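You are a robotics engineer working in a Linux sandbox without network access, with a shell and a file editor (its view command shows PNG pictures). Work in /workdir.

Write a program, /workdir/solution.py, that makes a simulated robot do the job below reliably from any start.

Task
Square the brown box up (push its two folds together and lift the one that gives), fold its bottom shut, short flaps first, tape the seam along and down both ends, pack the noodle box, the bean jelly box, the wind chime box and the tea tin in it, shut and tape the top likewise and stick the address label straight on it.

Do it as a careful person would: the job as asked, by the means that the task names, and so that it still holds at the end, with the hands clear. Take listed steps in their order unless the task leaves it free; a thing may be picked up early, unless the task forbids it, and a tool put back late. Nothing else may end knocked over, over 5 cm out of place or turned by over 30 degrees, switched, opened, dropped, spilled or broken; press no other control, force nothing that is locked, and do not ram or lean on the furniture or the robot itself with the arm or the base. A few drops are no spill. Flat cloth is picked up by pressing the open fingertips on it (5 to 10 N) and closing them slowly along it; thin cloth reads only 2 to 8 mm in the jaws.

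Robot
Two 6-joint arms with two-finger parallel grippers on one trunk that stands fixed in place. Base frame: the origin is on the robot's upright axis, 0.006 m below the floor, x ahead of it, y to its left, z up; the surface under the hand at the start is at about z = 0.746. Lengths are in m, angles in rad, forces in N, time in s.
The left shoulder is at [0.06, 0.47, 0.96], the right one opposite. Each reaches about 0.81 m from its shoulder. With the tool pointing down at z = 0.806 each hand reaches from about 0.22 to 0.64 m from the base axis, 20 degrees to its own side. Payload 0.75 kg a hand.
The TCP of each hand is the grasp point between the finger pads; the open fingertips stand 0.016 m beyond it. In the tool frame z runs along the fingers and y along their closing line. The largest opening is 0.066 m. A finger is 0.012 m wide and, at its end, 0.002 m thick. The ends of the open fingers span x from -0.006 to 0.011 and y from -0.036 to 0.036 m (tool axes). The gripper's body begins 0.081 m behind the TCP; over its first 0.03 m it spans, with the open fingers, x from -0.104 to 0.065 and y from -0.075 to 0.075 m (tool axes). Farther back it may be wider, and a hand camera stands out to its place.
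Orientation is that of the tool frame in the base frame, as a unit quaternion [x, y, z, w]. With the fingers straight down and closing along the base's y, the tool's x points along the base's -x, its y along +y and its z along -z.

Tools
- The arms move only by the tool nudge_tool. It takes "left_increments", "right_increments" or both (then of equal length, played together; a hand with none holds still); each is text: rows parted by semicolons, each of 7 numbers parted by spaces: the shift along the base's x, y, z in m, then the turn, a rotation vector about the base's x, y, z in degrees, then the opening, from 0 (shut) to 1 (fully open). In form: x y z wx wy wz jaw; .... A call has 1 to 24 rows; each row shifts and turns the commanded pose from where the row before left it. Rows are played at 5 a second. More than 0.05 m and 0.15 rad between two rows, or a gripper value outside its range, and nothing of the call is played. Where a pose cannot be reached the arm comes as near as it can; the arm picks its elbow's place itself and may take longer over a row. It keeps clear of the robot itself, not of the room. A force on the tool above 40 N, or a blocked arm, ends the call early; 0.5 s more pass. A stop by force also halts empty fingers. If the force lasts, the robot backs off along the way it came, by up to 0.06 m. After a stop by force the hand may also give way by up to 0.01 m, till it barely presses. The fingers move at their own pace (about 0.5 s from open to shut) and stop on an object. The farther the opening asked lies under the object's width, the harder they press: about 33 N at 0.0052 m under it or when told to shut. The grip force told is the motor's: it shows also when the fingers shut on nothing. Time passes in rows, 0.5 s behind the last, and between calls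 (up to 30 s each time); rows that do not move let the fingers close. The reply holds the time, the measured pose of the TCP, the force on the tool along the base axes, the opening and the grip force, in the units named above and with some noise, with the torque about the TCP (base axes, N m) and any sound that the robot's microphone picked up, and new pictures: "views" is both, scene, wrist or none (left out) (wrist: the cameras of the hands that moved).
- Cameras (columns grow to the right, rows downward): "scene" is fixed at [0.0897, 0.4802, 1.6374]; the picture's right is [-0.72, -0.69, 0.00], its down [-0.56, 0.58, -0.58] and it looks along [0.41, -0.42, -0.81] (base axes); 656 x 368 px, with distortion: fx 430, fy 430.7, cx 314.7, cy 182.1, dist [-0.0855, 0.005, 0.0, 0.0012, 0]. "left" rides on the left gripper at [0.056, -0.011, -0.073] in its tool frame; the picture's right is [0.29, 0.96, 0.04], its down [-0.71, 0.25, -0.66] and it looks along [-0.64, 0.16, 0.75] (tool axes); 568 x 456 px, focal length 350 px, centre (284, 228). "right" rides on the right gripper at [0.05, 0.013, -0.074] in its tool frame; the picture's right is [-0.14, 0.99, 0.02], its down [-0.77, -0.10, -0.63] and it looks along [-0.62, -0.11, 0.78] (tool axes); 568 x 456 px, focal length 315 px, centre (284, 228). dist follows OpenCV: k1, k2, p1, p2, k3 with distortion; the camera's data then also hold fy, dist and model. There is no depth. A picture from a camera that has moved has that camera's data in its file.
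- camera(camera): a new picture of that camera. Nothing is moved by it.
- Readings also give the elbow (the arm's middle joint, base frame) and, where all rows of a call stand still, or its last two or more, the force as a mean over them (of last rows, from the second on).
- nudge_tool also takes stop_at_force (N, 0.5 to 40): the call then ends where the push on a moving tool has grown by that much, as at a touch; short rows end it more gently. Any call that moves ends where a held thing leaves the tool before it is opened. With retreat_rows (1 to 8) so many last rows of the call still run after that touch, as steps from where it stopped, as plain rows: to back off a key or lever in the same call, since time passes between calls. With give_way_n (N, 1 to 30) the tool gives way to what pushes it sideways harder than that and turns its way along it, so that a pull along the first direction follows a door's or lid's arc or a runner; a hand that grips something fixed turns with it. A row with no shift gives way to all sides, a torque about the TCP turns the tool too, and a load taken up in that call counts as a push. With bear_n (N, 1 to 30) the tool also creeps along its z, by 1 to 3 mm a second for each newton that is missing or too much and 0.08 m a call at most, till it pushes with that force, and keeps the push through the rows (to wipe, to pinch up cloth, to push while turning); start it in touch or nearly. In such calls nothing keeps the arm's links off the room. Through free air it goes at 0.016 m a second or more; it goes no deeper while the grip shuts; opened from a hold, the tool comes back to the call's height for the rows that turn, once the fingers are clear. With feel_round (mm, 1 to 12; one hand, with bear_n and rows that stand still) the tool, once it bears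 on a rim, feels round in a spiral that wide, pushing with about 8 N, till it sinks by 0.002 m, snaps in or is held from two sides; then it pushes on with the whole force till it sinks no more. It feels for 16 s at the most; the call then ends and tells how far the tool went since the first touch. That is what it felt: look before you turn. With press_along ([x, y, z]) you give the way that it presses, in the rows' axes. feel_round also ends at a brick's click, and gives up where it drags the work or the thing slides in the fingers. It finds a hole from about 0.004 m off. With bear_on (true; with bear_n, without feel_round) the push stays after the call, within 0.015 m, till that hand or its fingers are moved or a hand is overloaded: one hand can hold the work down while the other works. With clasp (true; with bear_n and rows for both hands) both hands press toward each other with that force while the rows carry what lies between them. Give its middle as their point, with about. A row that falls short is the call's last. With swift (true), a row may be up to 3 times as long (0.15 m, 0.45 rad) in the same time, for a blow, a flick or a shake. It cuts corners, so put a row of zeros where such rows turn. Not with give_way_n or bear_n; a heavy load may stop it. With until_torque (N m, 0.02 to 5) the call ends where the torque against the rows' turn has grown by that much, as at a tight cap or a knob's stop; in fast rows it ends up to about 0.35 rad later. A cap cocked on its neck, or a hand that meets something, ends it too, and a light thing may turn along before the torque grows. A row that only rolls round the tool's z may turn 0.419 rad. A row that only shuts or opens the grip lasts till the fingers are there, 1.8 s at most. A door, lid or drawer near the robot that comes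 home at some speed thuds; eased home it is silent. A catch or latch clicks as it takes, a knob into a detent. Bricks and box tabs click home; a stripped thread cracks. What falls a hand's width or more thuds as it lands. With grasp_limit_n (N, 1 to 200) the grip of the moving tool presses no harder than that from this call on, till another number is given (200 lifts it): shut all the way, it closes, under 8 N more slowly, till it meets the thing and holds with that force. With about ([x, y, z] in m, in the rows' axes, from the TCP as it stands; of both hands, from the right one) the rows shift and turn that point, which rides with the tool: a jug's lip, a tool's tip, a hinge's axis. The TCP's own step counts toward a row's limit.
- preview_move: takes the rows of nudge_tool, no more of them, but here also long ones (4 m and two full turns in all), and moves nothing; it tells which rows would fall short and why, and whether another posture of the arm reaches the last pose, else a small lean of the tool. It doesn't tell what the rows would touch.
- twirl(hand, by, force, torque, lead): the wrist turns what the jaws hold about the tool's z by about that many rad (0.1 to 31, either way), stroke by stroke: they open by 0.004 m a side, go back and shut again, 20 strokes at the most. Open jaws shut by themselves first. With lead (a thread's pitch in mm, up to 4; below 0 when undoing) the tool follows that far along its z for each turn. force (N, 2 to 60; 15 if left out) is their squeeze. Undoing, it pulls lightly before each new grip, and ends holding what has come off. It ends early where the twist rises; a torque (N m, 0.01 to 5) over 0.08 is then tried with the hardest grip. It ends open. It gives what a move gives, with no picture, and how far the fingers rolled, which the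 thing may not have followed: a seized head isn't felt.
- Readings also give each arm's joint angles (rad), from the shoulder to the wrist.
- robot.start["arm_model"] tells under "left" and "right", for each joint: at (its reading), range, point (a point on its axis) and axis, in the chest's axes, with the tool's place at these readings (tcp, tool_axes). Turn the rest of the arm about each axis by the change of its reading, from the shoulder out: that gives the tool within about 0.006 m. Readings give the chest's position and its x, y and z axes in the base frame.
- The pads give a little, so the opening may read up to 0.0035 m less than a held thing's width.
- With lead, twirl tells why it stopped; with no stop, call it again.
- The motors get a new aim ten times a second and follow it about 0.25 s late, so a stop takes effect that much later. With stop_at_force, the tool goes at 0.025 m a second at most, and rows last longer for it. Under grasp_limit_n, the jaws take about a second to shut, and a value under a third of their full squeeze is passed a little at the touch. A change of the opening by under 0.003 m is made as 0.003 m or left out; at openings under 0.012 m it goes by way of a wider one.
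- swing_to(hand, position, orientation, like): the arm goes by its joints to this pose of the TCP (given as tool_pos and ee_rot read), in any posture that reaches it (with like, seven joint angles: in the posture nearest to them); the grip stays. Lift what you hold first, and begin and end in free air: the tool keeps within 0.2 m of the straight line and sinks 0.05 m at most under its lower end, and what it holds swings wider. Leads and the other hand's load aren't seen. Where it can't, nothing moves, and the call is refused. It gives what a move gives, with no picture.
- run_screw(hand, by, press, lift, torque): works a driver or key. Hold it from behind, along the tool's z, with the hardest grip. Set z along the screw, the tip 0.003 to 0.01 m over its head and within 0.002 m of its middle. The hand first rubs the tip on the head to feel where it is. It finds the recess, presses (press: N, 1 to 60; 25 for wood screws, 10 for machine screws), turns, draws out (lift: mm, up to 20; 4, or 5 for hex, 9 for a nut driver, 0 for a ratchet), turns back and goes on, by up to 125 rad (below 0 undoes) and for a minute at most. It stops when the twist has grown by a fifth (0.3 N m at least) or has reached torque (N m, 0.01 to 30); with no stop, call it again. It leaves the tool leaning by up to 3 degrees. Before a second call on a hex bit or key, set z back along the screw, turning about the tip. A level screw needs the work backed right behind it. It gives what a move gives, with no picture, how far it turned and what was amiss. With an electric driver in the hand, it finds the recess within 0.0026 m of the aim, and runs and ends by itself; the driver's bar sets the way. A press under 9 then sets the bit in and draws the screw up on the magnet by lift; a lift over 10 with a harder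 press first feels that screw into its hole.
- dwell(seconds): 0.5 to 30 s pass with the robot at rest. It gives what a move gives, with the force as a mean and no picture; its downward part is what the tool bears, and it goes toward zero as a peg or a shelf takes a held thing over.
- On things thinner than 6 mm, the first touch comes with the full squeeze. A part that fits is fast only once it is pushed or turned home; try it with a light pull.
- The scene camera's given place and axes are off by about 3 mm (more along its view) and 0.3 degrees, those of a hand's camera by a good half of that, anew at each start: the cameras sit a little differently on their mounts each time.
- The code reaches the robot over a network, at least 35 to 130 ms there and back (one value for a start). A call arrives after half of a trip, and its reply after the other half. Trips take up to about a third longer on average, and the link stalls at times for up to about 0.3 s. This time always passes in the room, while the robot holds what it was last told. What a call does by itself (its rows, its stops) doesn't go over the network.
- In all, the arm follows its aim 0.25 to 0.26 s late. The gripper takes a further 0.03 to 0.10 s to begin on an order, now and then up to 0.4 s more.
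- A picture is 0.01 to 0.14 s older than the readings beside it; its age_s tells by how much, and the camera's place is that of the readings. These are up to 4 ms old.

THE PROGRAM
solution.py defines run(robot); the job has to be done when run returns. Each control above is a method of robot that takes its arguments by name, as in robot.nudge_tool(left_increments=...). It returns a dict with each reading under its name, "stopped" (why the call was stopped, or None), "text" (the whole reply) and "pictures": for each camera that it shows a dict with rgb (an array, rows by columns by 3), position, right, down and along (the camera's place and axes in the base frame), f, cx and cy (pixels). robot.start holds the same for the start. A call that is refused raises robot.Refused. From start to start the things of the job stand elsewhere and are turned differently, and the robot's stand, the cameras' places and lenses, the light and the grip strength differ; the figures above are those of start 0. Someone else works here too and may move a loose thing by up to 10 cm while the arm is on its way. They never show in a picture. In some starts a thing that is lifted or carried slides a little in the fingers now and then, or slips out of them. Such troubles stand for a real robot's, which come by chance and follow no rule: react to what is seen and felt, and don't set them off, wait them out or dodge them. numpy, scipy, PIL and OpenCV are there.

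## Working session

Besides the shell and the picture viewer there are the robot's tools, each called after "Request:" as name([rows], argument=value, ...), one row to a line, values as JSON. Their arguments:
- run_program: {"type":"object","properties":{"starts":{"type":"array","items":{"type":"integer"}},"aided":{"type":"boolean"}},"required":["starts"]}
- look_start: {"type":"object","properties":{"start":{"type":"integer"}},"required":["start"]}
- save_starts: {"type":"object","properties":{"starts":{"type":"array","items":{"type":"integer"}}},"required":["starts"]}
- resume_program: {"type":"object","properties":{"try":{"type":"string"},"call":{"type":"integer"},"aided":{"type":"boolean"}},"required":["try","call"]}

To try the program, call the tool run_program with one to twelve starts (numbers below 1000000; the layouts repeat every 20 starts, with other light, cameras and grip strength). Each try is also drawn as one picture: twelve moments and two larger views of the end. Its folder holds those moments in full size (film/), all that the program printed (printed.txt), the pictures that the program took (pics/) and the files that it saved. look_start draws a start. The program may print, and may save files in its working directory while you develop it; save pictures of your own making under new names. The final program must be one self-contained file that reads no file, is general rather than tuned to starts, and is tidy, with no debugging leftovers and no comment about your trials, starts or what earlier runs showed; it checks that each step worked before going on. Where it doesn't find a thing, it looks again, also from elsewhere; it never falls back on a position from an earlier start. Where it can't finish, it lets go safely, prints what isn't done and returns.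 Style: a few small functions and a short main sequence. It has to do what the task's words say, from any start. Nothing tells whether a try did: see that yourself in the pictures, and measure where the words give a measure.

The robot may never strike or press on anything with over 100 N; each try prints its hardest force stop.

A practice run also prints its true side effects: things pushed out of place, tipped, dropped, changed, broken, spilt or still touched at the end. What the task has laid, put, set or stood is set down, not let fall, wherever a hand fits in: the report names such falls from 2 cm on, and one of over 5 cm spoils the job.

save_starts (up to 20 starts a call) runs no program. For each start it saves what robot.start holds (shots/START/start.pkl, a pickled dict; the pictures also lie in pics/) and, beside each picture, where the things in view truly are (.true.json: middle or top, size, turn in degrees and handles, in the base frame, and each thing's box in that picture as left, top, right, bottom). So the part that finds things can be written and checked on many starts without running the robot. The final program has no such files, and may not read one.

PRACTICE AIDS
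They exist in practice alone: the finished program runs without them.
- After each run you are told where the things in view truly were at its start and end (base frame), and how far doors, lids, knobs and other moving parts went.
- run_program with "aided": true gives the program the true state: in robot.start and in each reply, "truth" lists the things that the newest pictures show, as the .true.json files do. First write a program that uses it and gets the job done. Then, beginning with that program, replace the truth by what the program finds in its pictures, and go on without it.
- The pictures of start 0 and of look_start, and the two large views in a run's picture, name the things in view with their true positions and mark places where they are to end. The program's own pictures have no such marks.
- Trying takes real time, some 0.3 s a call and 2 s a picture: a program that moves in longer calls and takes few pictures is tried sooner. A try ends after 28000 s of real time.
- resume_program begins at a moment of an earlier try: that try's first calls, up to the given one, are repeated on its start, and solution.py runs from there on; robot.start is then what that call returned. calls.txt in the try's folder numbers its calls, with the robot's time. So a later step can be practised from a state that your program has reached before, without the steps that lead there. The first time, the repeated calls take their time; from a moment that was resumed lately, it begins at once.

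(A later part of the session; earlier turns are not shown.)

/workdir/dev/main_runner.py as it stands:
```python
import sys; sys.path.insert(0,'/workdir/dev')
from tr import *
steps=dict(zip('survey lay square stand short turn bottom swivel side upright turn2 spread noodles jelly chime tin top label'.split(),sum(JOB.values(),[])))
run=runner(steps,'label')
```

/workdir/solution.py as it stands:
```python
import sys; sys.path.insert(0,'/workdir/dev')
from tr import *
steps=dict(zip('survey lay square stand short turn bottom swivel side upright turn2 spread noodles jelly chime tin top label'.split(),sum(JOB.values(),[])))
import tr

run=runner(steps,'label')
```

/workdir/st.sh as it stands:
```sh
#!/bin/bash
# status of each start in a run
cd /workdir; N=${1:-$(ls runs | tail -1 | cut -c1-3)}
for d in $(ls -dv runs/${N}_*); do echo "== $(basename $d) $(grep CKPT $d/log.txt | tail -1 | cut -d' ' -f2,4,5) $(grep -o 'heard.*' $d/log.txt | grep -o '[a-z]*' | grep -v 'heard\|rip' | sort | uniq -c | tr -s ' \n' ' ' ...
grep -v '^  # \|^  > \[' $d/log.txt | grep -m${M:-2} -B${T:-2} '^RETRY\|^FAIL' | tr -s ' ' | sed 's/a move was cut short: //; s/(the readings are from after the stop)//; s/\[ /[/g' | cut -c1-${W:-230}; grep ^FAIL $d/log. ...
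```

Request:
run_program(starts=[14,15,16,17,18,19], aided=true)

```text
start 14: the program ran to its end; ended at 586 s after 323 calls; force stops 0; side effects: none; picture: runs/153_start14/film.png
truly, at the start (base frame, m): brown box middle [0.49, 0.052, 0.737], turned -87.0 degrees; noodle box middle [0.544, 0.285, 0.751], turned 17.0 degrees; brown box inside top [0.445, 0.049, 0.818], turned -87.0 degrees; bean jelly box middle [0.428, 0.285, 0.75], turned -62.0 degrees; wind chime box middle [0.629, 0.416, 0.761], turned 140.0 degrees; tea tin middle [0.455, -0.286, 0.768], turned -91.0 degrees; address label middle [0.674, 0.254, 0.81], turned -100.0 degrees; brown box back bottom flap middle [0.408, -0.113, 0.746], turned to 0.0 degrees (shut 90.0, open 0.0); brown box right bottom flap middle [0.413, -0.148, 0.739], turned to -0.0 degrees (shut 90.0, open 0.0); brown box back wall middle [0.499, -0.108, 0.746], turned to 178.0 degrees (shut 90.0, open 0.0); brown box front bottom flap middle [0.399, 0.047, 0.737], turned to 0.0 degrees (shut 90.0, open 0.0); brown box right wall middle [0.501, -0.143, 0.739], turned to 2.0 degrees (shut 90.0, open 0.0); brown box left bottom flap middle [0.4, 0.082, 0.743], turned to 0.0 degrees (shut 90.0, open 0.0); brown box left wall middle [0.488, 0.087, 0.743], turned to 2.0 degrees (shut 90.0, open 0.0); brown box back top flap middle [0.59, -0.103, 0.746], turned to 0.0 degrees (shut 90.0, open 0.0); label feeder middle [0.699, 0.25, 0.772], turned -100.0 degrees
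truly, at the end (base frame, m): brown box middle [0.407, -0.016, 0.866], turned -89.0 degrees; noodle box middle [0.448, 0.418, 0.751], turned 83.0 degrees; brown box inside top [0.489, -0.014, 0.911], turned -89.0 degrees; bean jelly box middle [0.428, 0.285, 0.75], turned -62.0 degrees; wind chime box middle [0.638, 0.435, 0.761], turned 140.0 degrees; tea tin middle [0.458, -0.439, 0.768], turned -87.0 degrees; address label middle [0.674, 0.254, 0.81], turned -100.0 degrees; magazine bundle middle [0.556, 0.554, 0.751], turned -83.0 degrees
truly, parts that move: brown box back bottom flap turns from 90 (shut) to 0 (open) degrees: 0 at the start, 0 to 0 on the way, -0 at the end; brown box right bottom flap turns from 90 (shut) to 0 (open) degrees: -0 at the start, -0 to 147.4 on the way, 89.3 at the end; brown box back wall turns from 90 (shut) to 0 (open) degrees: 178 at the start, 45 to 178 on the way, 91.3 at the end; brown box front bottom flap turns from 90 (shut) to 0 (open) degrees: 0 at the start, 0 to 0.2 on the way, 0.2 at the end; brown box right wall turns from 90 (shut) to 0 (open) degrees: 2 at the start, 2 to 135 on the way, 88.7 at the end; brown box left bottom flap turns from 90 (shut) to 0 (open) degrees: 0 at the start, 0 to 147.8 on the way, 89.4 at the end; brown box left wall turns from 90 (shut) to 0 (open) degrees: 2 at the start, 2 to 135 on the way, 88.7 at the end; brown box back top flap turns from 90 (shut) to 0 (open) degrees: 0 at the start, 0 to 0.4 on the way, 0.2 at the end

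start 15: the program ran to its end; ended at 1549 s after 790 calls; force stops 0; side effects: none; picture: runs/153_start15/film.png
truly, at the start (base frame, m): brown box middle [0.404, 0.101, 0.75], turned -90.0 degrees; noodle box middle [0.326, 0.408, 0.763], turned -26.0 degrees; brown box inside top [0.359, 0.101, 0.831], turned -90.0 degrees; bean jelly box middle [0.367, 0.27, 0.762], turned 86.0 degrees; wind chime box middle [0.507, 0.436, 0.773], turned -164.0 degrees; tea tin middle [0.297, -0.213, 0.783], turned -79.0 degrees; address label middle [0.553, 0.331, 0.823], turned -90.0 degrees; brown box back bottom flap middle [0.313, -0.059, 0.759], turned to 0.0 degrees (shut 90.0, open 0.0); brown box back wall middle [0.404, -0.059, 0.759], turned to 178.0 degrees (shut 90.0, open 0.0); brown box right wall middle [0.404, -0.095, 0.752], turned to 2.0 degrees (shut 90.0, open 0.0); brown box front bottom flap middle [0.312, 0.1, 0.75], turned to 0.0 degrees (shut 90.0, open 0.0); brown box back top flap middle [0.495, -0.059, 0.759], turned to 0.0 degrees (shut 90.0, open 0.0); brown box left bottom flap middle [0.316, 0.136, 0.756], turned to 0.0 degrees (shut 90.0, open 0.0); brown box right top flap middle [0.491, -0.094, 0.752], turned to -0.0 degrees (shut 90.0, open 0.0); brown box left wall middle [0.403, 0.136, 0.756], turned to 2.0 degrees (shut 90.0, open 0.0); brown box front top flap middle [0.495, 0.101, 0.75], turned to 0.0 degrees (shut 90.0, open 0.0)
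truly, at the end (base frame, m): brown box middle [0.463, 0.029, 0.8], turned -40.0 degrees; address label middle [0.393, -0.062, 0.853], turned -131.0 degrees; magazine bundle middle [0.469, 0.604, 0.765], turned -90.0 degrees; red tape gun middle [0.455, -0.302, 0.777], turned 39.0 degrees; recycling crate middle [0.572, -0.546, 0.781], turned -88.0 degrees; label feeder middle [0.579, 0.331, 0.785], turned -90.0 degrees
truly, parts that move: brown box back bottom flap turns from 90 (shut) to 0 (open) degrees: 0 at the start, -1.2 to 90.3 on the way, 90 at the end; brown box back wall turns from 90 (shut) to 0 (open) degrees: 178 at the start, 45 to 178 on the way, 87.9 at the end; brown box right wall turns from 90 (shut) to 0 (open) degrees: 2 at the start, 2 to 135 on the way, 92.1 at the end; brown box front bottom flap turns from 90 (shut) to 0 (open) degrees: 0 at the start, -1.8 to 90.3 on the way, 90 at the end; brown box back top flap turns from 90 (shut) to 0 (open) degrees: 0 at the start, -90.9 to 90.5 on the way, 90.2 at the end; brown box left bottom flap turns from 90 (shut) to 0 (open) degrees: 0 at the start, 0 to 149.6 on the way, 89.7 at the end; brown box right top flap turns from 90 (shut) to 0 (open) degrees: -0 at the start, -65.4 to 104.9 on the way, 89.9 at the end; brown box left wall turns from 90 (shut) to 0 (open) degrees: 2 at the start, 2 to 135 on the way, 92.1 at the end

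start 16: the program ran to its end; ended at 991 s after 515 calls; force stops 0; side effects: none; picture: runs/153_start16/film.png
truly, at the start (base frame, m): brown box middle [0.486, -0.022, 0.739], turned -100.0 degrees; noodle box middle [0.514, 0.217, 0.754], turned -97.0 degrees; brown box inside top [0.442, -0.014, 0.821], turned -100.0 degrees; bean jelly box middle [0.412, 0.313, 0.753], turned 148.0 degrees; wind chime box middle [0.56, 0.319, 0.766], turned 140.0 degrees; tea tin middle [0.379, -0.332, 0.772], turned -89.0 degrees; address label middle [0.709, 0.203, 0.813], turned -74.0 degrees; brown box back bottom flap middle [0.367, -0.163, 0.749], turned to 0.0 degrees (shut 90.0, open 0.0); brown box front bottom flap middle [0.396, -0.005, 0.739], turned to 0.0 degrees (shut 90.0, open 0.0); brown box left bottom flap middle [0.406, 0.028, 0.746], turned to 0.0 degrees (shut 90.0, open 0.0); brown box back wall middle [0.457, -0.179, 0.749], turned to 178.0 degrees (shut 90.0, open 0.0); brown box left wall middle [0.492, 0.013, 0.746], turned to 2.0 degrees (shut 90.0, open 0.0); brown box back top flap middle [0.547, -0.196, 0.749], turned to 0.0 degrees (shut 90.0, open 0.0); brown box front top flap middle [0.576, -0.039, 0.739], turned to 0.0 degrees (shut 90.0, open 0.0); brown box left top flap middle [0.578, -0.003, 0.746], turned to 0.0 degrees (shut 90.0, open 0.0)
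truly, at the end (base frame, m): brown box middle [0.524, 0.036, 0.79], turned -39.0 degrees; noodle box middle [0.514, 0.217, 0.754], turned -97.0 degrees; brown box inside top [0.472, -0.027, 0.745], turned -39.0 degrees; bean jelly box middle [0.412, 0.313, 0.753], turned 148.0 degrees; wind chime box middle [0.415, 0.493, 0.766], turned 94.0 degrees; tea tin middle [0.376, -0.52, 0.772], turned -10.0 degrees; address label middle [0.709, 0.203, 0.813], turned -74.0 degrees; magazine bundle middle [0.603, 0.488, 0.755], turned -112.0 degrees
truly, parts that move: brown box back bottom flap turns from 90 (shut) to 0 (open) degrees: 0 at the start, -0.4 to 90.3 on the way, 90.1 at the end; brown box front bottom flap turns from 90 (shut) to 0 (open) degrees: 0 at the start, -0.2 to 90.3 on the way, 90 at the end; brown box left bottom flap turns from 90 (shut) to 0 (open) degrees: 0 at the start, 0 to 148.1 on the way, 89.8 at the end; brown box back wall turns from 90 (shut) to 0 (open) degrees: 178 at the start, 45 to 178 on the way, 87.8 at the end; brown box left wall turns from 90 (shut) to 0 (open) degrees: 2 at the start, 2 to 135 on the way, 92.2 at the end; brown box back top flap turns from 90 (shut) to 0 (open) degrees: 0 at the start, -89.6 to 1.8 on the way, -52.8 at the end; brown box front top flap turns from 90 (shut) to 0 (open) degrees: 0 at the start, -94 to 1.2 on the way, -55.6 at the end; brown box left top flap turns from 90 (shut) to 0 (open) degrees: 0 at the start, -19.8 to 0.7 on the way, -11.9 at the end

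start 17: the program ran to its end; ended at 1496 s after 771 calls; force stops 0; side effects: none; picture: runs/153_start17/film.png
truly, at the start (base frame, m): brown box middle [0.391, 0.125, 0.749], turned -82.0 degrees; noodle box middle [0.587, 0.335, 0.764], turned -83.0 degrees; brown box inside top [0.346, 0.119, 0.831], turned -82.0 degrees; bean jelly box middle [0.644, 0.081, 0.763], turned 93.0 degrees; wind chime box middle [0.384, 0.363, 0.775], turned -61.0 degrees; tea tin middle [0.397, -0.217, 0.781], turned 1.0 degrees; address label middle [0.623, 0.207, 0.823], turned -97.0 degrees; brown box back bottom flap middle [0.322, -0.046, 0.759], turned to 0.0 degrees (shut 90.0, open 0.0); brown box right bottom flap middle [0.331, -0.08, 0.752], turned to -0.0 degrees (shut 90.0, open 0.0); brown box back wall middle [0.412, -0.034, 0.759], turned to 178.0 degrees (shut 90.0, open 0.0); brown box right wall middle [0.417, -0.069, 0.752], turned to 2.0 degrees (shut 90.0, open 0.0); brown box front bottom flap middle [0.3, 0.112, 0.749], turned to 0.0 degrees (shut 90.0, open 0.0); brown box left bottom flap middle [0.299, 0.148, 0.756], turned to 0.0 degrees (shut 90.0, open 0.0); brown box back top flap middle [0.503, -0.021, 0.759], turned to 0.0 degrees (shut 90.0, open 0.0); brown box left wall middle [0.386, 0.159, 0.756], turned to 2.0 degrees (shut 90.0, open 0.0); brown box right top flap middle [0.504, -0.057, 0.752], turned to -0.0 degrees (shut 90.0, open 0.0)
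truly, at the end (base frame, m): brown box middle [0.473, 0.031, 0.8], turned -38.0 degrees; address label middle [0.401, -0.058, 0.853], turned -127.0 degrees; red tape gun middle [0.546, -0.458, 0.777], turned 29.0 degrees; magazine bundle middle [0.609, 0.471, 0.764], turned -89.0 degrees
truly, parts that move: brown box back bottom flap turns from 90 (shut) to 0 (open) degrees: 0 at the start, 0 to 90.3 on the way, 90 at the end; brown box right bottom flap turns from 90 (shut) to 0 (open) degrees: -0 at the start, -0 to 147.7 on the way, 89.7 at the end; brown box back wall turns from 90 (shut) to 0 (open) degrees: 178 at the start, 45 to 178 on the way, 88 at the end; brown box right wall turns from 90 (shut) to 0 (open) degrees: 2 at the start, 2 to 135 on the way, 92 at the end; brown box front bottom flap turns from 90 (shut) to 0 (open) degrees: 0 at the start, -1.5 to 90.3 on the way, 90 at the end; brown box left bottom flap turns from 90 (shut) to 0 (open) degrees: 0 at the start, 0 to 148.2 on the way, 89.7 at the end; brown box back top flap turns from 90 (shut) to 0 (open) degrees: 0 at the start, -88 to 90.5 on the way, 90.2 at the end; brown box left wall turns from 90 (shut) to 0 (open) degrees: 2 at the start, 2 to 135 on the way, 92 at the end

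start 18: the program ran to its end; ended at 1103 s after 560 calls; force stops 0; side effects: none; picture: runs/153_start18/film.png
truly, at the start (base frame, m): noodle box middle [0.456, 0.201, 0.751], turned -101.0 degrees; brown box inside top [0.448, 0.04, 0.817], turned -91.0 degrees; bean jelly box middle [0.432, 0.292, 0.75], turned -82.0 degrees; wind chime box middle [0.36, -0.302, 0.763], turned 153.0 degrees; tea tin middle [0.498, 0.396, 0.769], turned -79.0 degrees; address label middle [0.646, 0.267, 0.809], turned -91.0 degrees; brown box back bottom flap middle [0.398, -0.119, 0.745], turned to 0.0 degrees (shut 90.0, open 0.0); brown box front bottom flap middle [0.401, 0.041, 0.736], turned to 0.0 degrees (shut 90.0, open 0.0); brown box left bottom flap middle [0.405, 0.076, 0.742], turned to 0.0 degrees (shut 90.0, open 0.0); brown box back wall middle [0.49, -0.121, 0.745], turned to 178.0 degrees (shut 90.0, open 0.0); brown box left wall middle [0.493, 0.074, 0.742], turned to 2.0 degrees (shut 90.0, open 0.0); brown box back top flap middle [0.581, -0.122, 0.745], turned to 0.0 degrees (shut 90.0, open 0.0); brown box front top flap middle [0.584, 0.038, 0.736], turned to 0.0 degrees (shut 90.0, open 0.0); brown box left top flap middle [0.58, 0.073, 0.742], turned to 0.0 degrees (shut 90.0, open 0.0)
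truly, at the end (base frame, m): brown box middle [0.492, -0.139, 0.865], turned -25.0 degrees; noodle box middle [0.387, 0.427, 0.751], turned 22.0 degrees; brown box inside top [0.527, -0.065, 0.91], turned -25.0 degrees; bean jelly box middle [0.432, 0.292, 0.75], turned -82.0 degrees; wind chime box middle [0.362, -0.511, 0.763], turned 112.0 degrees; tea tin middle [0.498, 0.396, 0.769], turned -79.0 degrees; address label middle [0.646, 0.267, 0.809], turned -91.0 degrees; red tape gun middle [0.506, -0.389, 0.779], turned 32.0 degrees
truly, parts that move: brown box back bottom flap turns from 90 (shut) to 0 (open) degrees: 0 at the start, 0 to 90.3 on the way, 90.2 at the end; brown box front bottom flap turns from 90 (shut) to 0 (open) degrees: 0 at the start, -0.3 to 90.3 on the way, 90.2 at the end; brown box left bottom flap turns from 90 (shut) to 0 (open) degrees: 0 at the start, 0 to 147.6 on the way, 89.9 at the end; brown box back wall turns from 90 (shut) to 0 (open) degrees: 178 at the start, 45 to 178 on the way, 87.7 at the end; brown box left wall turns from 90 (shut) to 0 (open) degrees: 2 at the start, 2 to 135 on the way, 92.3 at the end; brown box back top flap turns from 90 (shut) to 0 (open) degrees: 0 at the start, -0.3 to 1.9 on the way, 1.9 at the end; brown box front top flap turns from 90 (shut) to 0 (open) degrees: 0 at the start, -1.6 to 1.9 on the way, 0.1 at the end; brown box left top flap turns from 90 (shut) to 0 (open) degrees: 0 at the start, 0 to 0 on the way, 0 at the end

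start 19: the program ran to its end; ended at 1286 s after 647 calls; force stops 0; side effects: none; picture: runs/153_start19/film.png
truly, at the start (base frame, m): brown box middle [0.409, 0.058, 0.737], turned -84.0 degrees; noodle box middle [0.474, 0.418, 0.751], turned 100.0 degrees; brown box inside top [0.365, 0.054, 0.819], turned -84.0 degrees; bean jelly box middle [0.222, 0.46, 0.75], turned -173.0 degrees; wind chime box middle [0.298, 0.264, 0.762], turned -18.0 degrees; tea tin middle [0.319, -0.286, 0.77], turned -88.0 degrees; address label middle [0.536, 0.302, 0.81], turned -84.0 degrees; brown box back bottom flap middle [0.334, -0.11, 0.746], turned to 0.0 degrees (shut 90.0, open 0.0); brown box front bottom flap middle [0.318, 0.049, 0.737], turned to 0.0 degrees (shut 90.0, open 0.0); brown box back wall middle [0.425, -0.101, 0.746], turned to 178.0 degrees (shut 90.0, open 0.0); brown box left bottom flap middle [0.319, 0.085, 0.744], turned to 0.0 degrees (shut 90.0, open 0.0); brown box left wall middle [0.406, 0.093, 0.744], turned to 2.0 degrees (shut 90.0, open 0.0); brown box back top flap middle [0.516, -0.092, 0.746], turned to 0.0 degrees (shut 90.0, open 0.0); brown box front top flap middle [0.5, 0.067, 0.737], turned to 0.0 degrees (shut 90.0, open 0.0); brown box left top flap middle [0.493, 0.102, 0.744], turned to 0.0 degrees (shut 90.0, open 0.0); label feeder middle [0.562, 0.304, 0.773], turned -84.0 degrees
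truly, at the end (base frame, m): brown box middle [0.468, 0.042, 0.787], turned -37.0 degrees; address label middle [0.395, -0.047, 0.84], turned -126.0 degrees; magazine bundle middle [0.426, 0.566, 0.752], turned 96.0 degrees; red tape gun middle [0.502, -0.353, 0.764], turned 28.0 degrees
truly, parts that move: brown box back bottom flap turns from 90 (shut) to 0 (open) degrees: 0 at the start, 0 to 90.3 on the way, 90 at the end; brown box front bottom flap turns from 90 (shut) to 0 (open) degrees: 0 at the start, -0.3 to 90.3 on the way, 90 at the end; brown box back wall turns from 90 (shut) to 0 (open) degrees: 178 at the start, 45 to 178 on the way, 87.9 at the end; brown box left bottom flap turns from 90 (shut) to 0 (open) degrees: 0 at the start, 0 to 148.2 on the way, 89.7 at the end; brown box left wall turns from 90 (shut) to 0 (open) degrees: 2 at the start, 2 to 135 on the way, 92.1 at the end; brown box back top flap turns from 90 (shut) to 0 (open) degrees: 0 at the start, -85.3 to 90.5 on the way, 90.2 at the end; brown box front top flap turns from 90 (shut) to 0 (open) degrees: 0 at the start, -89.7 to 90.3 on the way, 90.2 at the end; brown box left top flap turns from 90 (shut) to 0 (open) degrees: 0 at the start, -64.2 to 101.7 on the way, 89.9 at the end
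```

```bash
cd /workdir; T=3 M=2 ./st.sh
```

```text
== 153_start14 short 231 t=468  !1
 box [86] moved [-1. 5.] 0 c=88 [90 1 90 -2] err [3. -5. 3.] -0.1 c=89 b[89 -0 89 0] t[-0 0 0 1]
CKPT short 153_start14 231 t=468
 plan right inf 
RETRY 231 Trouble('the right hand has no room or no reach') turn_aslant:202>take_by_flaps:171>prepare:205>reach:56
--
 locate tape [2 -5 0] 0.70 
 locate address [5 -5 -1] 0.68 
 plan right inf 
RETRY 273 Trouble('the right hand has no room or no reach') turn_aslant:202>take_by_flaps:171>prepare:205>reach:56
FAIL Trouble('the right hand has no room or no reach') persist:42>turn_aslant:202>take_by_flaps:171>
== 153_start15 label 782 t=1534  2 snap  !2
CKPT noodles 153_start15 473 t=971
 locate jelly [-5 5 1] 0.92 near
 close jelly [83 -14 2] z-0 [0] change [0. 0.]
RETRY 484 Missed('the bean jelly box has moved') pack:379>transfer:121>take:48
== 153_start16 turn2 378 t=754  1 snap  !0
 box [72, 76] moved [-0. -1.] -0 c=88 [-41 0 -12 2] err [1. -0. 0.] 0.7 c=92 b[90 90 90 90] t[1 0 -12 -1]
CKPT turn2 153_start16 378 t=754
 box [79, 80] moved [3. 3.] 0 c=88 [-42 -53 -11 -50] err [1. -0. 0.] 0.6 c=92 b[90 90 90 90] t[1 -51 -12 -54]
RETRY 393 Trouble('the flaps do not stay open') spread_flaps:339
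--
 locate tape [3 2 1] 0.65 
 locate address [-1 2 0] 0.78 
 box [83, 82] moved [-1. -2.] -1 c=88 [-42 -55 -11 -51] err [1. -0. 0.] 0.7 c=92 b[90 90 90 90] t[1 -52 -12 -56]
RETRY 450 Trouble('the flaps do not stay open') spread_flaps:339
FAIL Trouble('the flaps do not stay open') persist:42>spread_flaps:339
== 153_start17 label 763 t=1482  2 snap  !0
CKPT chime 153_start17 524 t=1047
 locate tea [-2 1 0] 0.85 near
 close tea [40 -32 0] z-2 [0] change [0. 0.]
RETRY 538 Missed('the tea tin has moved') pack:379>transfer:121>take:48
== 153_start18 shut1 494 t=1001  2 snap  !1
 > landed 0.0102
 > hold [0.002 0. 0. ]
 box [85] moved [27. -13.] 4 c=92 [90 90 90 90] err [-1. -0. 0.] 0.6 c=92 b[90 90 90 90] t[-0 -0 0 0]
RETRY 313 Trouble('the tape does not lie all along the seam') seal_bottom:5>tape_seam:178
--
 > hold [0.002 0.001 0.001]
 box [80, 80] moved [34. -12.] 4 c=90 [89 90 90 90] err [1. -1. 0.] 0.4 c=92 b[90 90 90 90] t[-0 2 0 -0]
 plan right 1.35 open=0.066 asid=-30 stee=-16 fart=0 (card 30@0 strain 1.18@0/1 d=0.589 q=[0.1 0.8 0.7 0.7 1.7 -1.5]; gap 30@0)
RETRY 441 Trouble('the tape does not lie all along the seam') seal_bottom:5>tape_seam:178
FAIL Trouble('the tape gun is not to be found') persist:42>seal_bottom:5>tape_seam:172>again:82>take
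== 153_start19 label 639 t=1272  2 snap  !1
```

```bash
cd /workdir && ls && wc -l src/*.py && cat build.sh mk.sh && tail -5 ckpt/index.txt
```

```text
build.sh
ckpt
dev
dry.sh
last.sh
lg.sh
logs.sh
mk.sh
old
pics
runs
shots
show.sh
solution.py
src
st.sh
start0
tl.sh
tmp
   171 src/a_geom.py
   373 src/b_arm.py
   268 src/c_view.py
   138 src/d_things.py
   239 src/e_bench.py
   209 src/f_hands.py
   420 src/g_box.py
   180 src/h_tape.py
    86 src/i_label.py
    72 src/j_main.py
  2156 total
#!/bin/bash
# the real, self-contained program
cd /workdir; cat src/*.py | grep -v '^ *print(\("\|np\)' > solution.py; python3 -c "import ast;ast.parse(open('solution.py').read())"; wc -l solution.py
#!/bin/bash
# mk.sh LASTSTEP 'extra python' : writes solution.py
cd /workdir; { head -n -1 dev/main_runner.py; echo "import tr"; echo "$2"; echo "run=runner(steps,'${1:-label}')"; } > solution.py
label 153_start19 639 1272.4_1.4498_1.2119_7.0730
top 153_start17 710 1387.5_1.3619_1.2171_6.7030
top 153_start15 730 1437.6_1.3582_1.2067_6.8230
label 153_start17 763 1482.2_1.4537_1.2661_7.1460
label 153_start15 782 1534.4_1.4451_1.2450_7.2940
```

```bash
cd /workdir && cat src/a_geom.py src/b_arm.py
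```

```text
"""Makes up a shipping box with two arms, packs it, tapes it shut and labels it.

Poses are 4 x 4 matrices in the robot's base frame. Lengths are in m, joint angles in rad and
all other angles in degrees.
"""
import itertools
import re
from collections import namedtuple
from contextlib import suppress
from functools import cached_property, lru_cache, partial

import cv2
import numpy as np
from scipy.optimize import differential_evolution, least_squares
from scipy.sparse.csgraph import dijkstra
from scipy.spatial.transform import Rotation


class Trouble(Exception):
    """A step did not work."""


class OutOfReach(Trouble):
    """An arm fell short of a pose."""


class Blocked(Trouble):
    """An arm was stopped on its way."""


class Missed(Trouble):
    """A thing was not where the hand went for it, or did not stay in the fingers."""


# ---------------------------------------------------------------- geometry

X, Y, Z = np.eye(3)
BASE = np.eye(4)
CUBE = np.array(list(itertools.product((-0.5, 0.5), repeat=3)))
DRUM = np.array([(np.cos(a) / 2, np.sin(a) / 2, z) for z in (-0.5, 0.5) for a in np.arange(24) * np.pi / 12])


def vec(*values):
    return np.array(values, float)


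def norm(v):
    return float(np.linalg.norm(v))


def unit(v):
    return np.asarray(v, float) / norm(v)


def sin(degrees):
    return np.sin(np.radians(degrees))


def cos(degrees):
    return np.cos(np.radians(degrees))


def wrap(degrees, period=360):
    return (degrees + period / 2) % period - period / 2


def rot(rotation_vector):
    return cv2.Rodrigues(np.asarray(rotation_vector, float))[0]


def rotvec(T):
    return Rotation.from_matrix(T[:3, :3]).as_rotvec()


def pose(p, R=BASE[:3, :3]):
    T = np.eye(4)
    T[:3, :3], T[:3, 3] = R, p
    return T


def shift(*p):
    return pose(np.ravel(p))


def turn(axis, degrees):
    return pose(0, rot(axis * np.radians(degrees)))


def level(x, y, z, yaw):
    """The pose of a thing that lies level."""
    return shift(x, y, z) @ turn(Z, yaw)


def yaw_of(T):
    return float(np.degrees(np.arctan2(T[1, 0], T[0, 0])))


def inv(T):
    return pose(-T[:3, :3].T @ T[:3, 3], T[:3, :3].T)


def apply(T, points):
    return np.asarray(points, float) @ T[:3, :3].T + T[:3, 3]


def pointing(p, z, y):
    """The pose at p with its z axis along z and its y axis as near to y as can be."""
    z = unit(z)
    x = unit(np.cross(y, z))
    return pose(p, np.column_stack([x, np.cross(z, x), z]))


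def blend(A, B, t):
    return pose(A[:3, 3] * (1 - t) + B[:3, 3] * t, rot(rotvec(B @ inv(A)) * t) @ A[:3, :3])


def apart(A, B):
    """Distance and angle (rad) between two poses."""
    return vec(norm(A[:3, 3] - B[:3, 3]), np.arccos(np.clip((np.sum(A[:3, :3] * B[:3, :3]) - 1) / 2, -1, 1)))


def densely(way):
    """The poses of a way, and more between them."""
    return [blend(A, B, t) for A, B in zip(way, way[1:])
            for t in np.linspace(0, 1, int(apart(A, B)[0] / 0.035) + 1, endpoint=False)] + [way[-1]]


class Block(namedtuple("Block", "T size shape", defaults=[CUBE])):
    """A cuboid or a cylinder, centred on its pose."""

    @property
    def corners(self):
        return apply(self.T, self.shape * self.size)

    @property
    def skin(self):
        return skin(self.corners) if len(self.shape) == len(CUBE) else self.corners

    def moved(self, T):
        return self._replace(T=T @ self.T)

    def gaps(self, points):
        """How far outside each of the points lies."""
        local = np.abs((points - self.T[:3, 3]) @ self.T[:3, :3]).T
        if len(self.shape) > len(CUBE):
            local[0], local[1] = np.hypot(local[0], local[1]), 0
        x, y, z = local - self.size[:, None] / 2
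        return (np.sqrt(np.maximum(x, 0) ** 2 + np.maximum(y, 0) ** 2 + np.maximum(z, 0) ** 2)
                + np.minimum(np.maximum(np.maximum(x, y), z), 0))


def span(T, low, high, shape=CUBE):
    """The block between two opposite corners that are given in the frame T."""
    return Block(T @ shift(np.add(low, high) / 2), np.abs(np.subtract(high, low)), shape)


def skin(corners, spacing=0.012):
    """Points all over the faces of a body with eight corners."""
    counts = [int(norm(corners[k] - corners[0]) / spacing) + 2 for k in (4, 2, 1)]
    grid = np.array(list(itertools.product(*(np.linspace(-1, 1, n) for n in counts))))
    grid = grid[np.abs(grid).max(1) > 0.999]
    return np.prod(0.5 + grid[:, None] * CUBE, axis=2) @ corners


def clearance(points, blocks, enough=0.03):
    """The least gap between the points and the blocks; a gap over `enough` counts as that."""
    middle = points.mean(0, keepdims=True)
    reach = np.sqrt(np.square(points - middle).sum(1).max()) + enough
    return min([enough] + [block.gaps(points).min() for block in blocks if block.gaps(middle) < reach])


# ---------------------------------------------------------------- arms

UPPER_ARM, FOREARM, HAND, CRANK = 0.3059, 0.300, 0.200, 0.1965
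JOINT_LOW = vec(-1.0, -1.78, 0.06, -3.0, -1.8, -3.0)
JOINT_HIGH = vec(2.0, 1.19, 3.05, 3.0, 2.15, 3.0)
FRICTION = vec(0.0026, 0.009, 0.007, 0.002, 0.004, 0.003)  # how far a joint trails its command
LOAD_FRICTION = vec(0, 0.44, 0, 0, 0, 0)  # and how much more, as a share of its sag
STIFFNESS = vec(110, 230, 700, 85, 140, 16)  # N m / rad
LEVER = vec(0.5, 0.5, 0.4, 0.2, 0.22, 0.12)  # about how far a joint moves the hand, m / rad
PARKED = vec(-0.1, -0.4, 1.8, 0, 1.6, 0)
OPEN = 0.066
TIP = shift(0.003, 0, 0.016)  # midway between the fingertips, in the tool frame

Plan = namedtuple("Plan", "cost q way opening choice")


def tip_at(T, p, z, y):
    """The tool pose with the fingertips at p, the fingers along z and closing along y, all in the frame T."""
    return T @ pointing(p, z, y) @ inv(TIP)


def finger_parts(opening):
    """The corners of the two fingers in the tool frame."""
    sections = [((-0.002, 0.008), (0.0, 0.002), 0.016), ((-0.03, 0.03), (0.005, 0.031), -0.054),
                ((-0.03, 0.03), (0.0, 0.031), -0.072)]
    return [np.array([(xs[i], side * (opening / 2 + ys[j]), z) for i in (0, 1) for j in (0, 1) for xs, ys, z in ends])
            for side in (-1, 1) for ends in zip(sections, sections[1:])]


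PALM = [span(BASE, low, high).corners for low, high in (
    ((-0.02, -0.075, -0.096), (0.02, 0.075, -0.072)), ((-0.035, -0.04, -0.2), (0.035, 0.04, -0.096)),
    ((0.02, -0.03, -0.11), (0.068, 0.03, -0.067)), ((-0.117, -0.027, -0.145), (-0.035, 0.027, -0.092)))]


@lru_cache(maxsize=None)
def hand_skin(opening):
    return np.vstack([skin(part, 0.011) for part in finger_parts(opening)] + [skin(part, 0.016) for part in PALM])


class Arm:
    """Kinematics and state of one arm. Joint angles are the true ones unless named otherwise."""

    def __init__(self, name, start):
        self.name = name
        self.sign = -1.0 if name == "left" else 1.0
        self.shoulder = np.add(start["chest position"], start["arm_model"][name]["point"][1])
        tool = pose(start[name + "_tool_pos"], Rotation.from_quat(start[name + "_ee_rot"]).as_matrix())
        self.camera = inv(tool) @ camera_pose(start["pictures"][name])
        self.mount_error = BASE
        self.offset = np.zeros(6)  # true joint angles less their readings
        self.opening, self.busy = OPEN, False  # it is busy while it holds the box down
        self.carry()
        self.read(start)
        self.lose_track()

    def read(self, reply):
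        self.reading = np.delete(reply[self.name + "_joint angles"], 2)
        self.width, self.squeeze = reply[self.name + "_gripper_width"], reply[self.name + "_grasp_force"]

    def lose_track(self):
        """Guess the commanded pose from the readings, till the next swing sets it anew."""
        self.lost = True
        self.trim = np.zeros(6)  # lasting difference between reading and command
        self.lead = np.zeros(6)  # how far the command runs ahead to overcome friction
        self.wanted = self.reading
        self.command = self.step_to(self.q)

    def carry(self, thing=None):
        """Note what the hand holds, given in the tool frame."""
        self.held, self.cargo, self.weight = (thing, thing.blocks(), thing.kind.weight) if thing else (None, [], 0.0)
        self.cargo_skin = [block.skin for block in self.cargo]

    @property
    def q(self):
        return self.reading + self.offset

    @property
    def goal(self):
        return self.wanted + self.offset

    @property
    def at(self):
        """Where the tool is."""
        return self.fk(self.q)

    @property
    def aim(self):
        """Where the tool was last sent."""
        return self.fk(self.goal)

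    def links(self, q):
        """Elbow, wrist and tool pose."""
        base = rot(Z * self.sign * q[0])
        elbow = self.shoulder + base @ vec(np.sin(q[1] + CRANK), 0, np.cos(q[1] + CRANK)) * UPPER_ARM
        fore = base @ rot(Y * (q[1] + q[2]))
        wrist = elbow + fore[:, 2] * FOREARM
        R = fore @ rot(Z * self.sign * q[3]) @ rot(Y * q[4]) @ rot(Z * self.sign * q[5])
        return elbow, wrist, pose(wrist + R[:, 2] * HAND, R)

    def fk(self, q):
        return self.links(q)[2]

    def postures(self, T):
        """All joint angles that put the tool at T."""
        w = T[:3, 3] - T[:3, 2] * HAND - self.shoulder
        d = norm(w)
        if not 0.19 < d < UPPER_ARM + FOREARM - 0.006:
            return []
        yaw, lean = np.arctan2(w[1], w[0]), np.arctan2(np.hypot(w[0], w[1]), w[2])
        upper = lean - np.arccos((UPPER_ARM ** 2 + d * d - FOREARM ** 2) / (2 * UPPER_ARM * d)) - CRANK
        fore = lean + np.arccos((FOREARM ** 2 + d * d - UPPER_ARM ** 2) / (2 * FOREARM * d))
        M = (rot(Z * yaw) @ rot(Y * fore)).T @ T[:3, :3]
        both = [vec(self.sign * yaw, upper, fore - upper, self.sign * np.arctan2(k * M[1, 2], k * M[0, 2]),
                    k * np.arccos(np.clip(M[2, 2], -1, 1)), self.sign * np.arctan2(k * M[2, 1], -k * M[2, 0]))
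                for k in (1, -1)]
        return [q for q in both if np.all((JOINT_LOW < q - self.offset) & (q - self.offset < JOINT_HIGH))]

    def ik(self, T, near):
        found = self.postures(T)
        if not found:
            raise Trouble(f"the {self.name} hand cannot reach {T[:3, 3].round(3)}")
        return min(found, key=lambda q: np.abs(q - near).sum())

    def strain(self, q):
        """How awkward a posture is: stretched, near a straight wrist, near a stop or with the elbow out. 1 is the most to use."""
        stretch = norm(self.links(q)[1] - self.shoulder) + 0.009 * self.weight
        to_stop = np.minimum(q - self.offset - JOINT_LOW, JOINT_HIGH - q + self.offset).min()
        elbow_out = -np.sin(q[1]) * np.sin(q[0]) * (self.sign < 0)
        return max((stretch - 0.5) / 0.075, (0.45 - abs(q[4] - self.offset[4])) / 0.25, (0.3 - to_stop) / 0.27, elbow_out / 0.2,
                   -q[1] / 0.7, 0)

    def give(self, q, force, point):
        """How far the joints give under a force at a point of the tool frame."""
        elbow, wrist, T = self.links(q)
        across = rot(Z * self.sign * q[0]) @ Y
        axes = [Z * self.sign, across, across, unit(wrist - elbow) * self.sign,
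                T[:3, :3] @ rot(-Z * self.sign * q[5]) @ Y, T[:3, 2] * self.sign]
        levers = apply(T, point) - [self.shoulder, self.shoulder, elbow, wrist, wrist, wrist]
        return np.sum(np.cross(levers, force) * axes, axis=1) / STIFFNESS

    def pressing(self, T, force, point=TIP[:3, 3]):
        """The pose to aim at so that the tool, held up at T, presses with that force, or as hard as the force limit allows."""
        outward = abs(force @ unit(T[:3, 3] - self.shoulder))  # this way the joints' friction counts toward the limit
        force = force / max((norm(force) + 0.7 * outward) / 33, 1)
        return next((self.fk(q + self.give(q, force, point)) for q in self.postures(T)), T)

    def sag(self, q):
        """How far the joints give under the weight of the arm and its cargo."""
        elbow, wrist, T = self.links(q)
        out = rot(Z * self.sign * q[0]) @ X
        hand, fore = T[:3, 3] - wrist, unit(wrist - elbow)
        pitch_axis = T[:3, :3] @ rot(-Z * self.sign * q[5]) @ Y
        a, b, c = (elbow - self.shoulder) @ out, (wrist - elbow) @ out, hand @ out
        own = vec(0, 0.065 * a + 0.012 * b + 0.016 * c + 0.0065, 0.008 * (b + c) + 0.0036,
                  -0.04 * self.sign * np.cross(fore, hand)[2], -0.017 * np.cross(pitch_axis, hand)[2], 0)
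        return own + (self.give(q, -self.weight * Z, self.cargo[0].T[:3, 3]) if self.weight else 0)

    def step_to(self, q):
        """Make q the goal and return the command that brings the arm there."""
        sag = self.sag(q)
        friction = FRICTION + LOAD_FRICTION * sag
        self.lead = np.clip(self.lead + 4 * (q - self.goal), -friction, friction)
        self.wanted = q - self.offset
        return self.fk(self.wanted + self.lead - sag - self.trim)

    def hand_points(self, T, opening):
        """Points on the hand and its cargo."""
        return apply(T, np.vstack([hand_skin(round(opening, 3))] + self.cargo_skin))

    def limbs(self, q):
        """Upper arm and forearm as blocks."""
        elbow, wrist, _ = self.links(q)
        across = rot(Z * self.sign * q[0]) @ Y
        return [Block(pointing((a + b) / 2, b - a, across), vec(thick, 0.09, 0.35))
                for a, b, thick in ((self.shoulder, elbow, 0.13), (elbow, wrist, 0.07))]

    def blocks(self, q):
        """The whole arm as an obstacle."""
        T = self.fk(q)
        hand = [span(T, part.min(0), part.max(0)) for part in finger_parts(self.opening) + PALM]
        return hand + self.limbs(q) + [block.moved(T) for block in self.cargo]

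    def choose(self, way_of, blocks, touched=(), breaks=(), **ranges):
        """The best of the ways way_of(**choice), for all choices from the ranges; early values are preferred.

        A way is a list of tool poses, with free travel at its breaks; one of the ranges is the opening. Only the ends of the fingers may come
        near the touched blocks. A cost over 1 tells that the way is too tight or too far off.
        """
        best = Plan(np.inf, None, [self.aim], self.opening, None)
        for ranks in sorted(itertools.product(*(range(len(values)) for values in ranges.values())), key=sum):
            if 0.02 * sum(ranks) > best.cost:
                break
            choice = {name: values[k] for (name, values), k in zip(ranges.items(), ranks)}
            way, points = way_of(**choice), hand_skin(round(choice["opening"], 3))
            parts = np.split(np.array(way), breaks)
            efforts = [self.effort(part) for part in parts]
            cost, q = max(effort for effort, _ in efforts) + 0.02 * sum(ranks), efforts[0][1]
            tight = 0.0
            for T in itertools.chain.from_iterable(map(densely, parts)):
                if cost + tight >= best.cost:
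                    break
                room = min(clearance(self.hand_points(T, choice["opening"]), blocks),
                           clearance(apply(T, points[points[:, 2] < -0.03]), touched))
                tight = max(tight, max(1.2 - room / 0.012, 0) ** 2)
            if cost + tight < best.cost:
                best = Plan(cost + tight, q, way, choice["opening"], choice)
        return best

    def follow(self, way, q):
        """The postures along a way that is begun in the posture q."""
        return list(itertools.accumulate(way[1:], lambda near, T: self.ik(T, near), initial=q))

    def effort(self, way):
        """How hard it is on the arm to follow a way, and the posture to begin it in."""
        options = [(np.inf, None)]
        for q in self.postures(way[0]):
            try:
                path = self.follow(way, q)
            except Trouble:
                continue
            flips = any(np.abs(b - a)[3:].max() > 1.2 + 1.5 * apart(A, B)[1]
                        for a, b, A, B in zip(path, path[1:], way, way[1:]))
            if not flips:
                options.append((0.7 * max(map(self.strain, path)) ** 3 + 0.08 * norm((q - self.goal) * LEVER), q))
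        return min(options, key=lambda option: option[0])

    def exits(self, q):
        """Postures by which the hand may get from q out into free air."""
        T = self.fk(q)
        out = unit((T[:3, 3] - self.shoulder) * (1, 1, 0))
        steps = [up * (Z - out * up) + aside * np.cross(Z, out) - back * T[:3, 2]
                 for back, aside, up in itertools.product((0, 0.05), (0, 0.05, -0.05), (0, 0.06, 0.14, 0.24))]
        near = [self.ik(shift(step) @ T, q) for step in steps[1:] if self.postures(shift(step) @ T)]
        high = [vec(pan, *lift, *q[3:]) for pan in (q[0], 0.15, 0.5) for lift in ((-0.1, 1.6), (-0.1, 1.2))]
        return [k for k in near + high if self.strain(k) <= max(1, self.strain(q))]

    def route(self, q, blocks):
        """The shortest chain of joint moves from the present goal to q that keeps clear of the blocks."""
        def room(k):
            forearm = self.limbs(k)[1].corners
            return min(clearance(self.hand_points(self.fk(k), max(self.opening, self.width)), blocks),
                       clearance(np.vstack(np.linspace(forearm[::2], forearm[1::2], 8)), blocks) + 0.01)

        def free(k):
            return room(k) > min(0.02, *(gap - 0.003 + 0.06 * norm((k - end) * LEVER) for end, gap in ends))

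        @lru_cache(maxsize=None)
        def barred(a, b):
            between = np.linspace(nodes[a], nodes[b], int(lengths[a, b] / 0.014) + 2)
            return not all(map(free, np.random.default_rng(0).permutation(between)))

        ends = [(k, room(k)) for k in (self.goal, q)]
        nodes = np.array([self.goal, q, *filter(free, self.exits(self.goal) + self.exits(q))])
        lengths = np.linalg.norm((nodes - nodes[:, None]) * LEVER, axis=2) + 0.01
        while (onward := dijkstra(lengths, indices=1, return_predecessors=True)[1])[0] >= 0:
            chain = [0]
            while chain[-1] != 1 and not barred(chain[-1], onward[chain[-1]]):
                chain.append(onward[chain[-1]])
            if chain[-1] == 1:
                return nodes[chain]
            lengths[onward[chain[-1]], chain[-1]] = np.inf
        raise Trouble(f"there is no clear way for the {self.name} arm")


def row_text(A, B, opening):
    return " ".join(f"{v:.6f}" for v in (*(B - A)[:3, 3], *np.degrees(rotvec(B @ inv(A))), min(opening / OPEN, 1)))


class Motion:
    """Moves both arms."""

    def __init__(self, robot):
        self.robot, self.heard = robot, []
        self.left, self.right = self.arms = Arm("left", robot.start), Arm("right", robot.start)

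    def other(self, arm):
        return self.right if arm is self.left else self.left

    def call(self, control, arms=(), **arguments):
        """Use one of the robot's controls, which moves the given arms."""
        try:
            reply = getattr(self.robot, control)(**arguments)
        except self.robot.Refused as refusal:
            raise Trouble(f"the robot refused a move: {refusal}")
        for arm in self.arms:
            arm.read(reply)
        self.heard += re.findall(r"\w+", "".join(re.findall(r"heard:(.*)", reply["text"])))
        if reply["stopped"] or "out of reach" in reply["text"] and "grasp_limit_n" not in arguments:
            for arm in arms:
                arm.lose_track()
            kind = Missed if "left the tool" in reply["text"] else OutOfReach if "out of reach" in reply["text"] else Blocked
            raise kind(f"a move was cut short: {reply['stopped'] or 'out of reach'}")
        return reply

    def wait(self, seconds):
        self.call("dwell", seconds=seconds)

    def swing(self, arm, q):
        """Go to q through free air; this also makes the commanded pose known."""
        arm.command, arm.lost = arm.step_to(q), False
        self.call("swing_to", [arm], hand=arm.name, position=arm.command[:3, 3].tolist(),
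                  orientation=Rotation.from_matrix(arm.command[:3, :3]).as_quat().tolist(),
                  like=np.insert(q - arm.offset, 2, 0).tolist())

    def play(self, paths, **options):
        """Follow joint paths, one for each arm that moves; the shorter path waits at its end."""
        rows = {arm: [] for arm in paths}
        for arm, path in paths.items():
            if arm.lost:
                self.swing(arm, path[0])
        for k in range(max(map(len, paths.values()))):
            targets = {arm: arm.step_to(path[min(k, len(path) - 1)]) for arm, path in paths.items()}
            parts = max(int(max(apart(arm.command, T) / (0.048, 0.145))) + 1 for arm, T in targets.items())
            for arm, T in targets.items():
                way = [blend(arm.command, T, part / parts) for part in range(parts + 1)]
                rows[arm] += [row_text(A, B, arm.opening) for A, B in zip(way, way[1:])]
                arm.command = T
        count = len(next(iter(rows.values())))
        for chunk in np.array_split(np.arange(count), (count + 23) // 24):
            texts = {arm.name + "_increments": ";".join(rows[arm][k] for k in chunk) for arm in paths}
            self.call("nudge_tool", paths, **texts, **options)

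    def move(self, ways, speed=0.1):
        """Go along straight lines through the given poses, the arms keeping in step."""
        paths = {arm: [arm.goal] for arm in ways}
        for targets in zip(*ways.values()):
            legs = {arm: (arm.fk(paths[arm][-1]), T) for arm, T in zip(ways, targets)}
            parts = max(int(max(apart(*leg) / (speed / 5, min(speed * 1.4, 0.13)))) + 1 for leg in legs.values())
            for (arm, leg), k in itertools.product(legs.items(), range(parts)):
                paths[arm].append(arm.ik(blend(*leg, (k + 1) / parts), paths[arm][-1]))
                if np.abs(paths[arm][-1] - paths[arm][-2]).max() > 0.7:
                    raise Trouble(f"the {arm.name} wrist would flip")
        self.play({arm: path[1:] for arm, path in paths.items()})

    def go(self, arm, *way, speed=0.1):
        self.move({arm: way}, speed)

    def travel(self, arm, q, blocks):
        """Go to the posture q by a clear route."""
        blocks = blocks + self.other(arm).blocks(self.other(arm).q)
        arm.trim = arm.trim / 2
        for last_try in (False, False, True):
            chain = arm.route(q, blocks)
            pace = np.maximum(LEVER / (0.025 if arm.cargo else 0.045), 1 / 0.16)
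            path = [k for a, b in zip(chain, chain[1:]) for k in np.linspace(a, b, int(norm((b - a) * pace)) + 2)[1:]]
            try:
                return self.play({arm: path})
            except Blocked:
                reached = np.argmin([norm((k - arm.q) * LEVER) for k in path])
                self.swing(arm, path[max(reached - 2, 0)])
                raise
            except OutOfReach:
                if last_try:
                    raise

    def settle(self, *arms):
        """In free air, take out what is left between goal and reading."""
        for _ in range(3):
            off = [arm for arm in arms if max(apart(arm.at, arm.aim) / (0.0025, 0.02)) > 1]
            if not off:
                return
            for arm in off:
                error = arm.q - arm.goal
                arm.trim = np.clip(arm.trim + 0.6 * error, -0.04, 0.04)
                arm.lead = arm.lead - 4 * error
            self.play({arm: [arm.goal] for arm in off})

    def grip(self, arms, opening, force=200):
        for arm in arms:
            arm.opening = opening
        self.play({arm: [arm.goal] * 2 for arm in arms}, grasp_limit_n=force)
```

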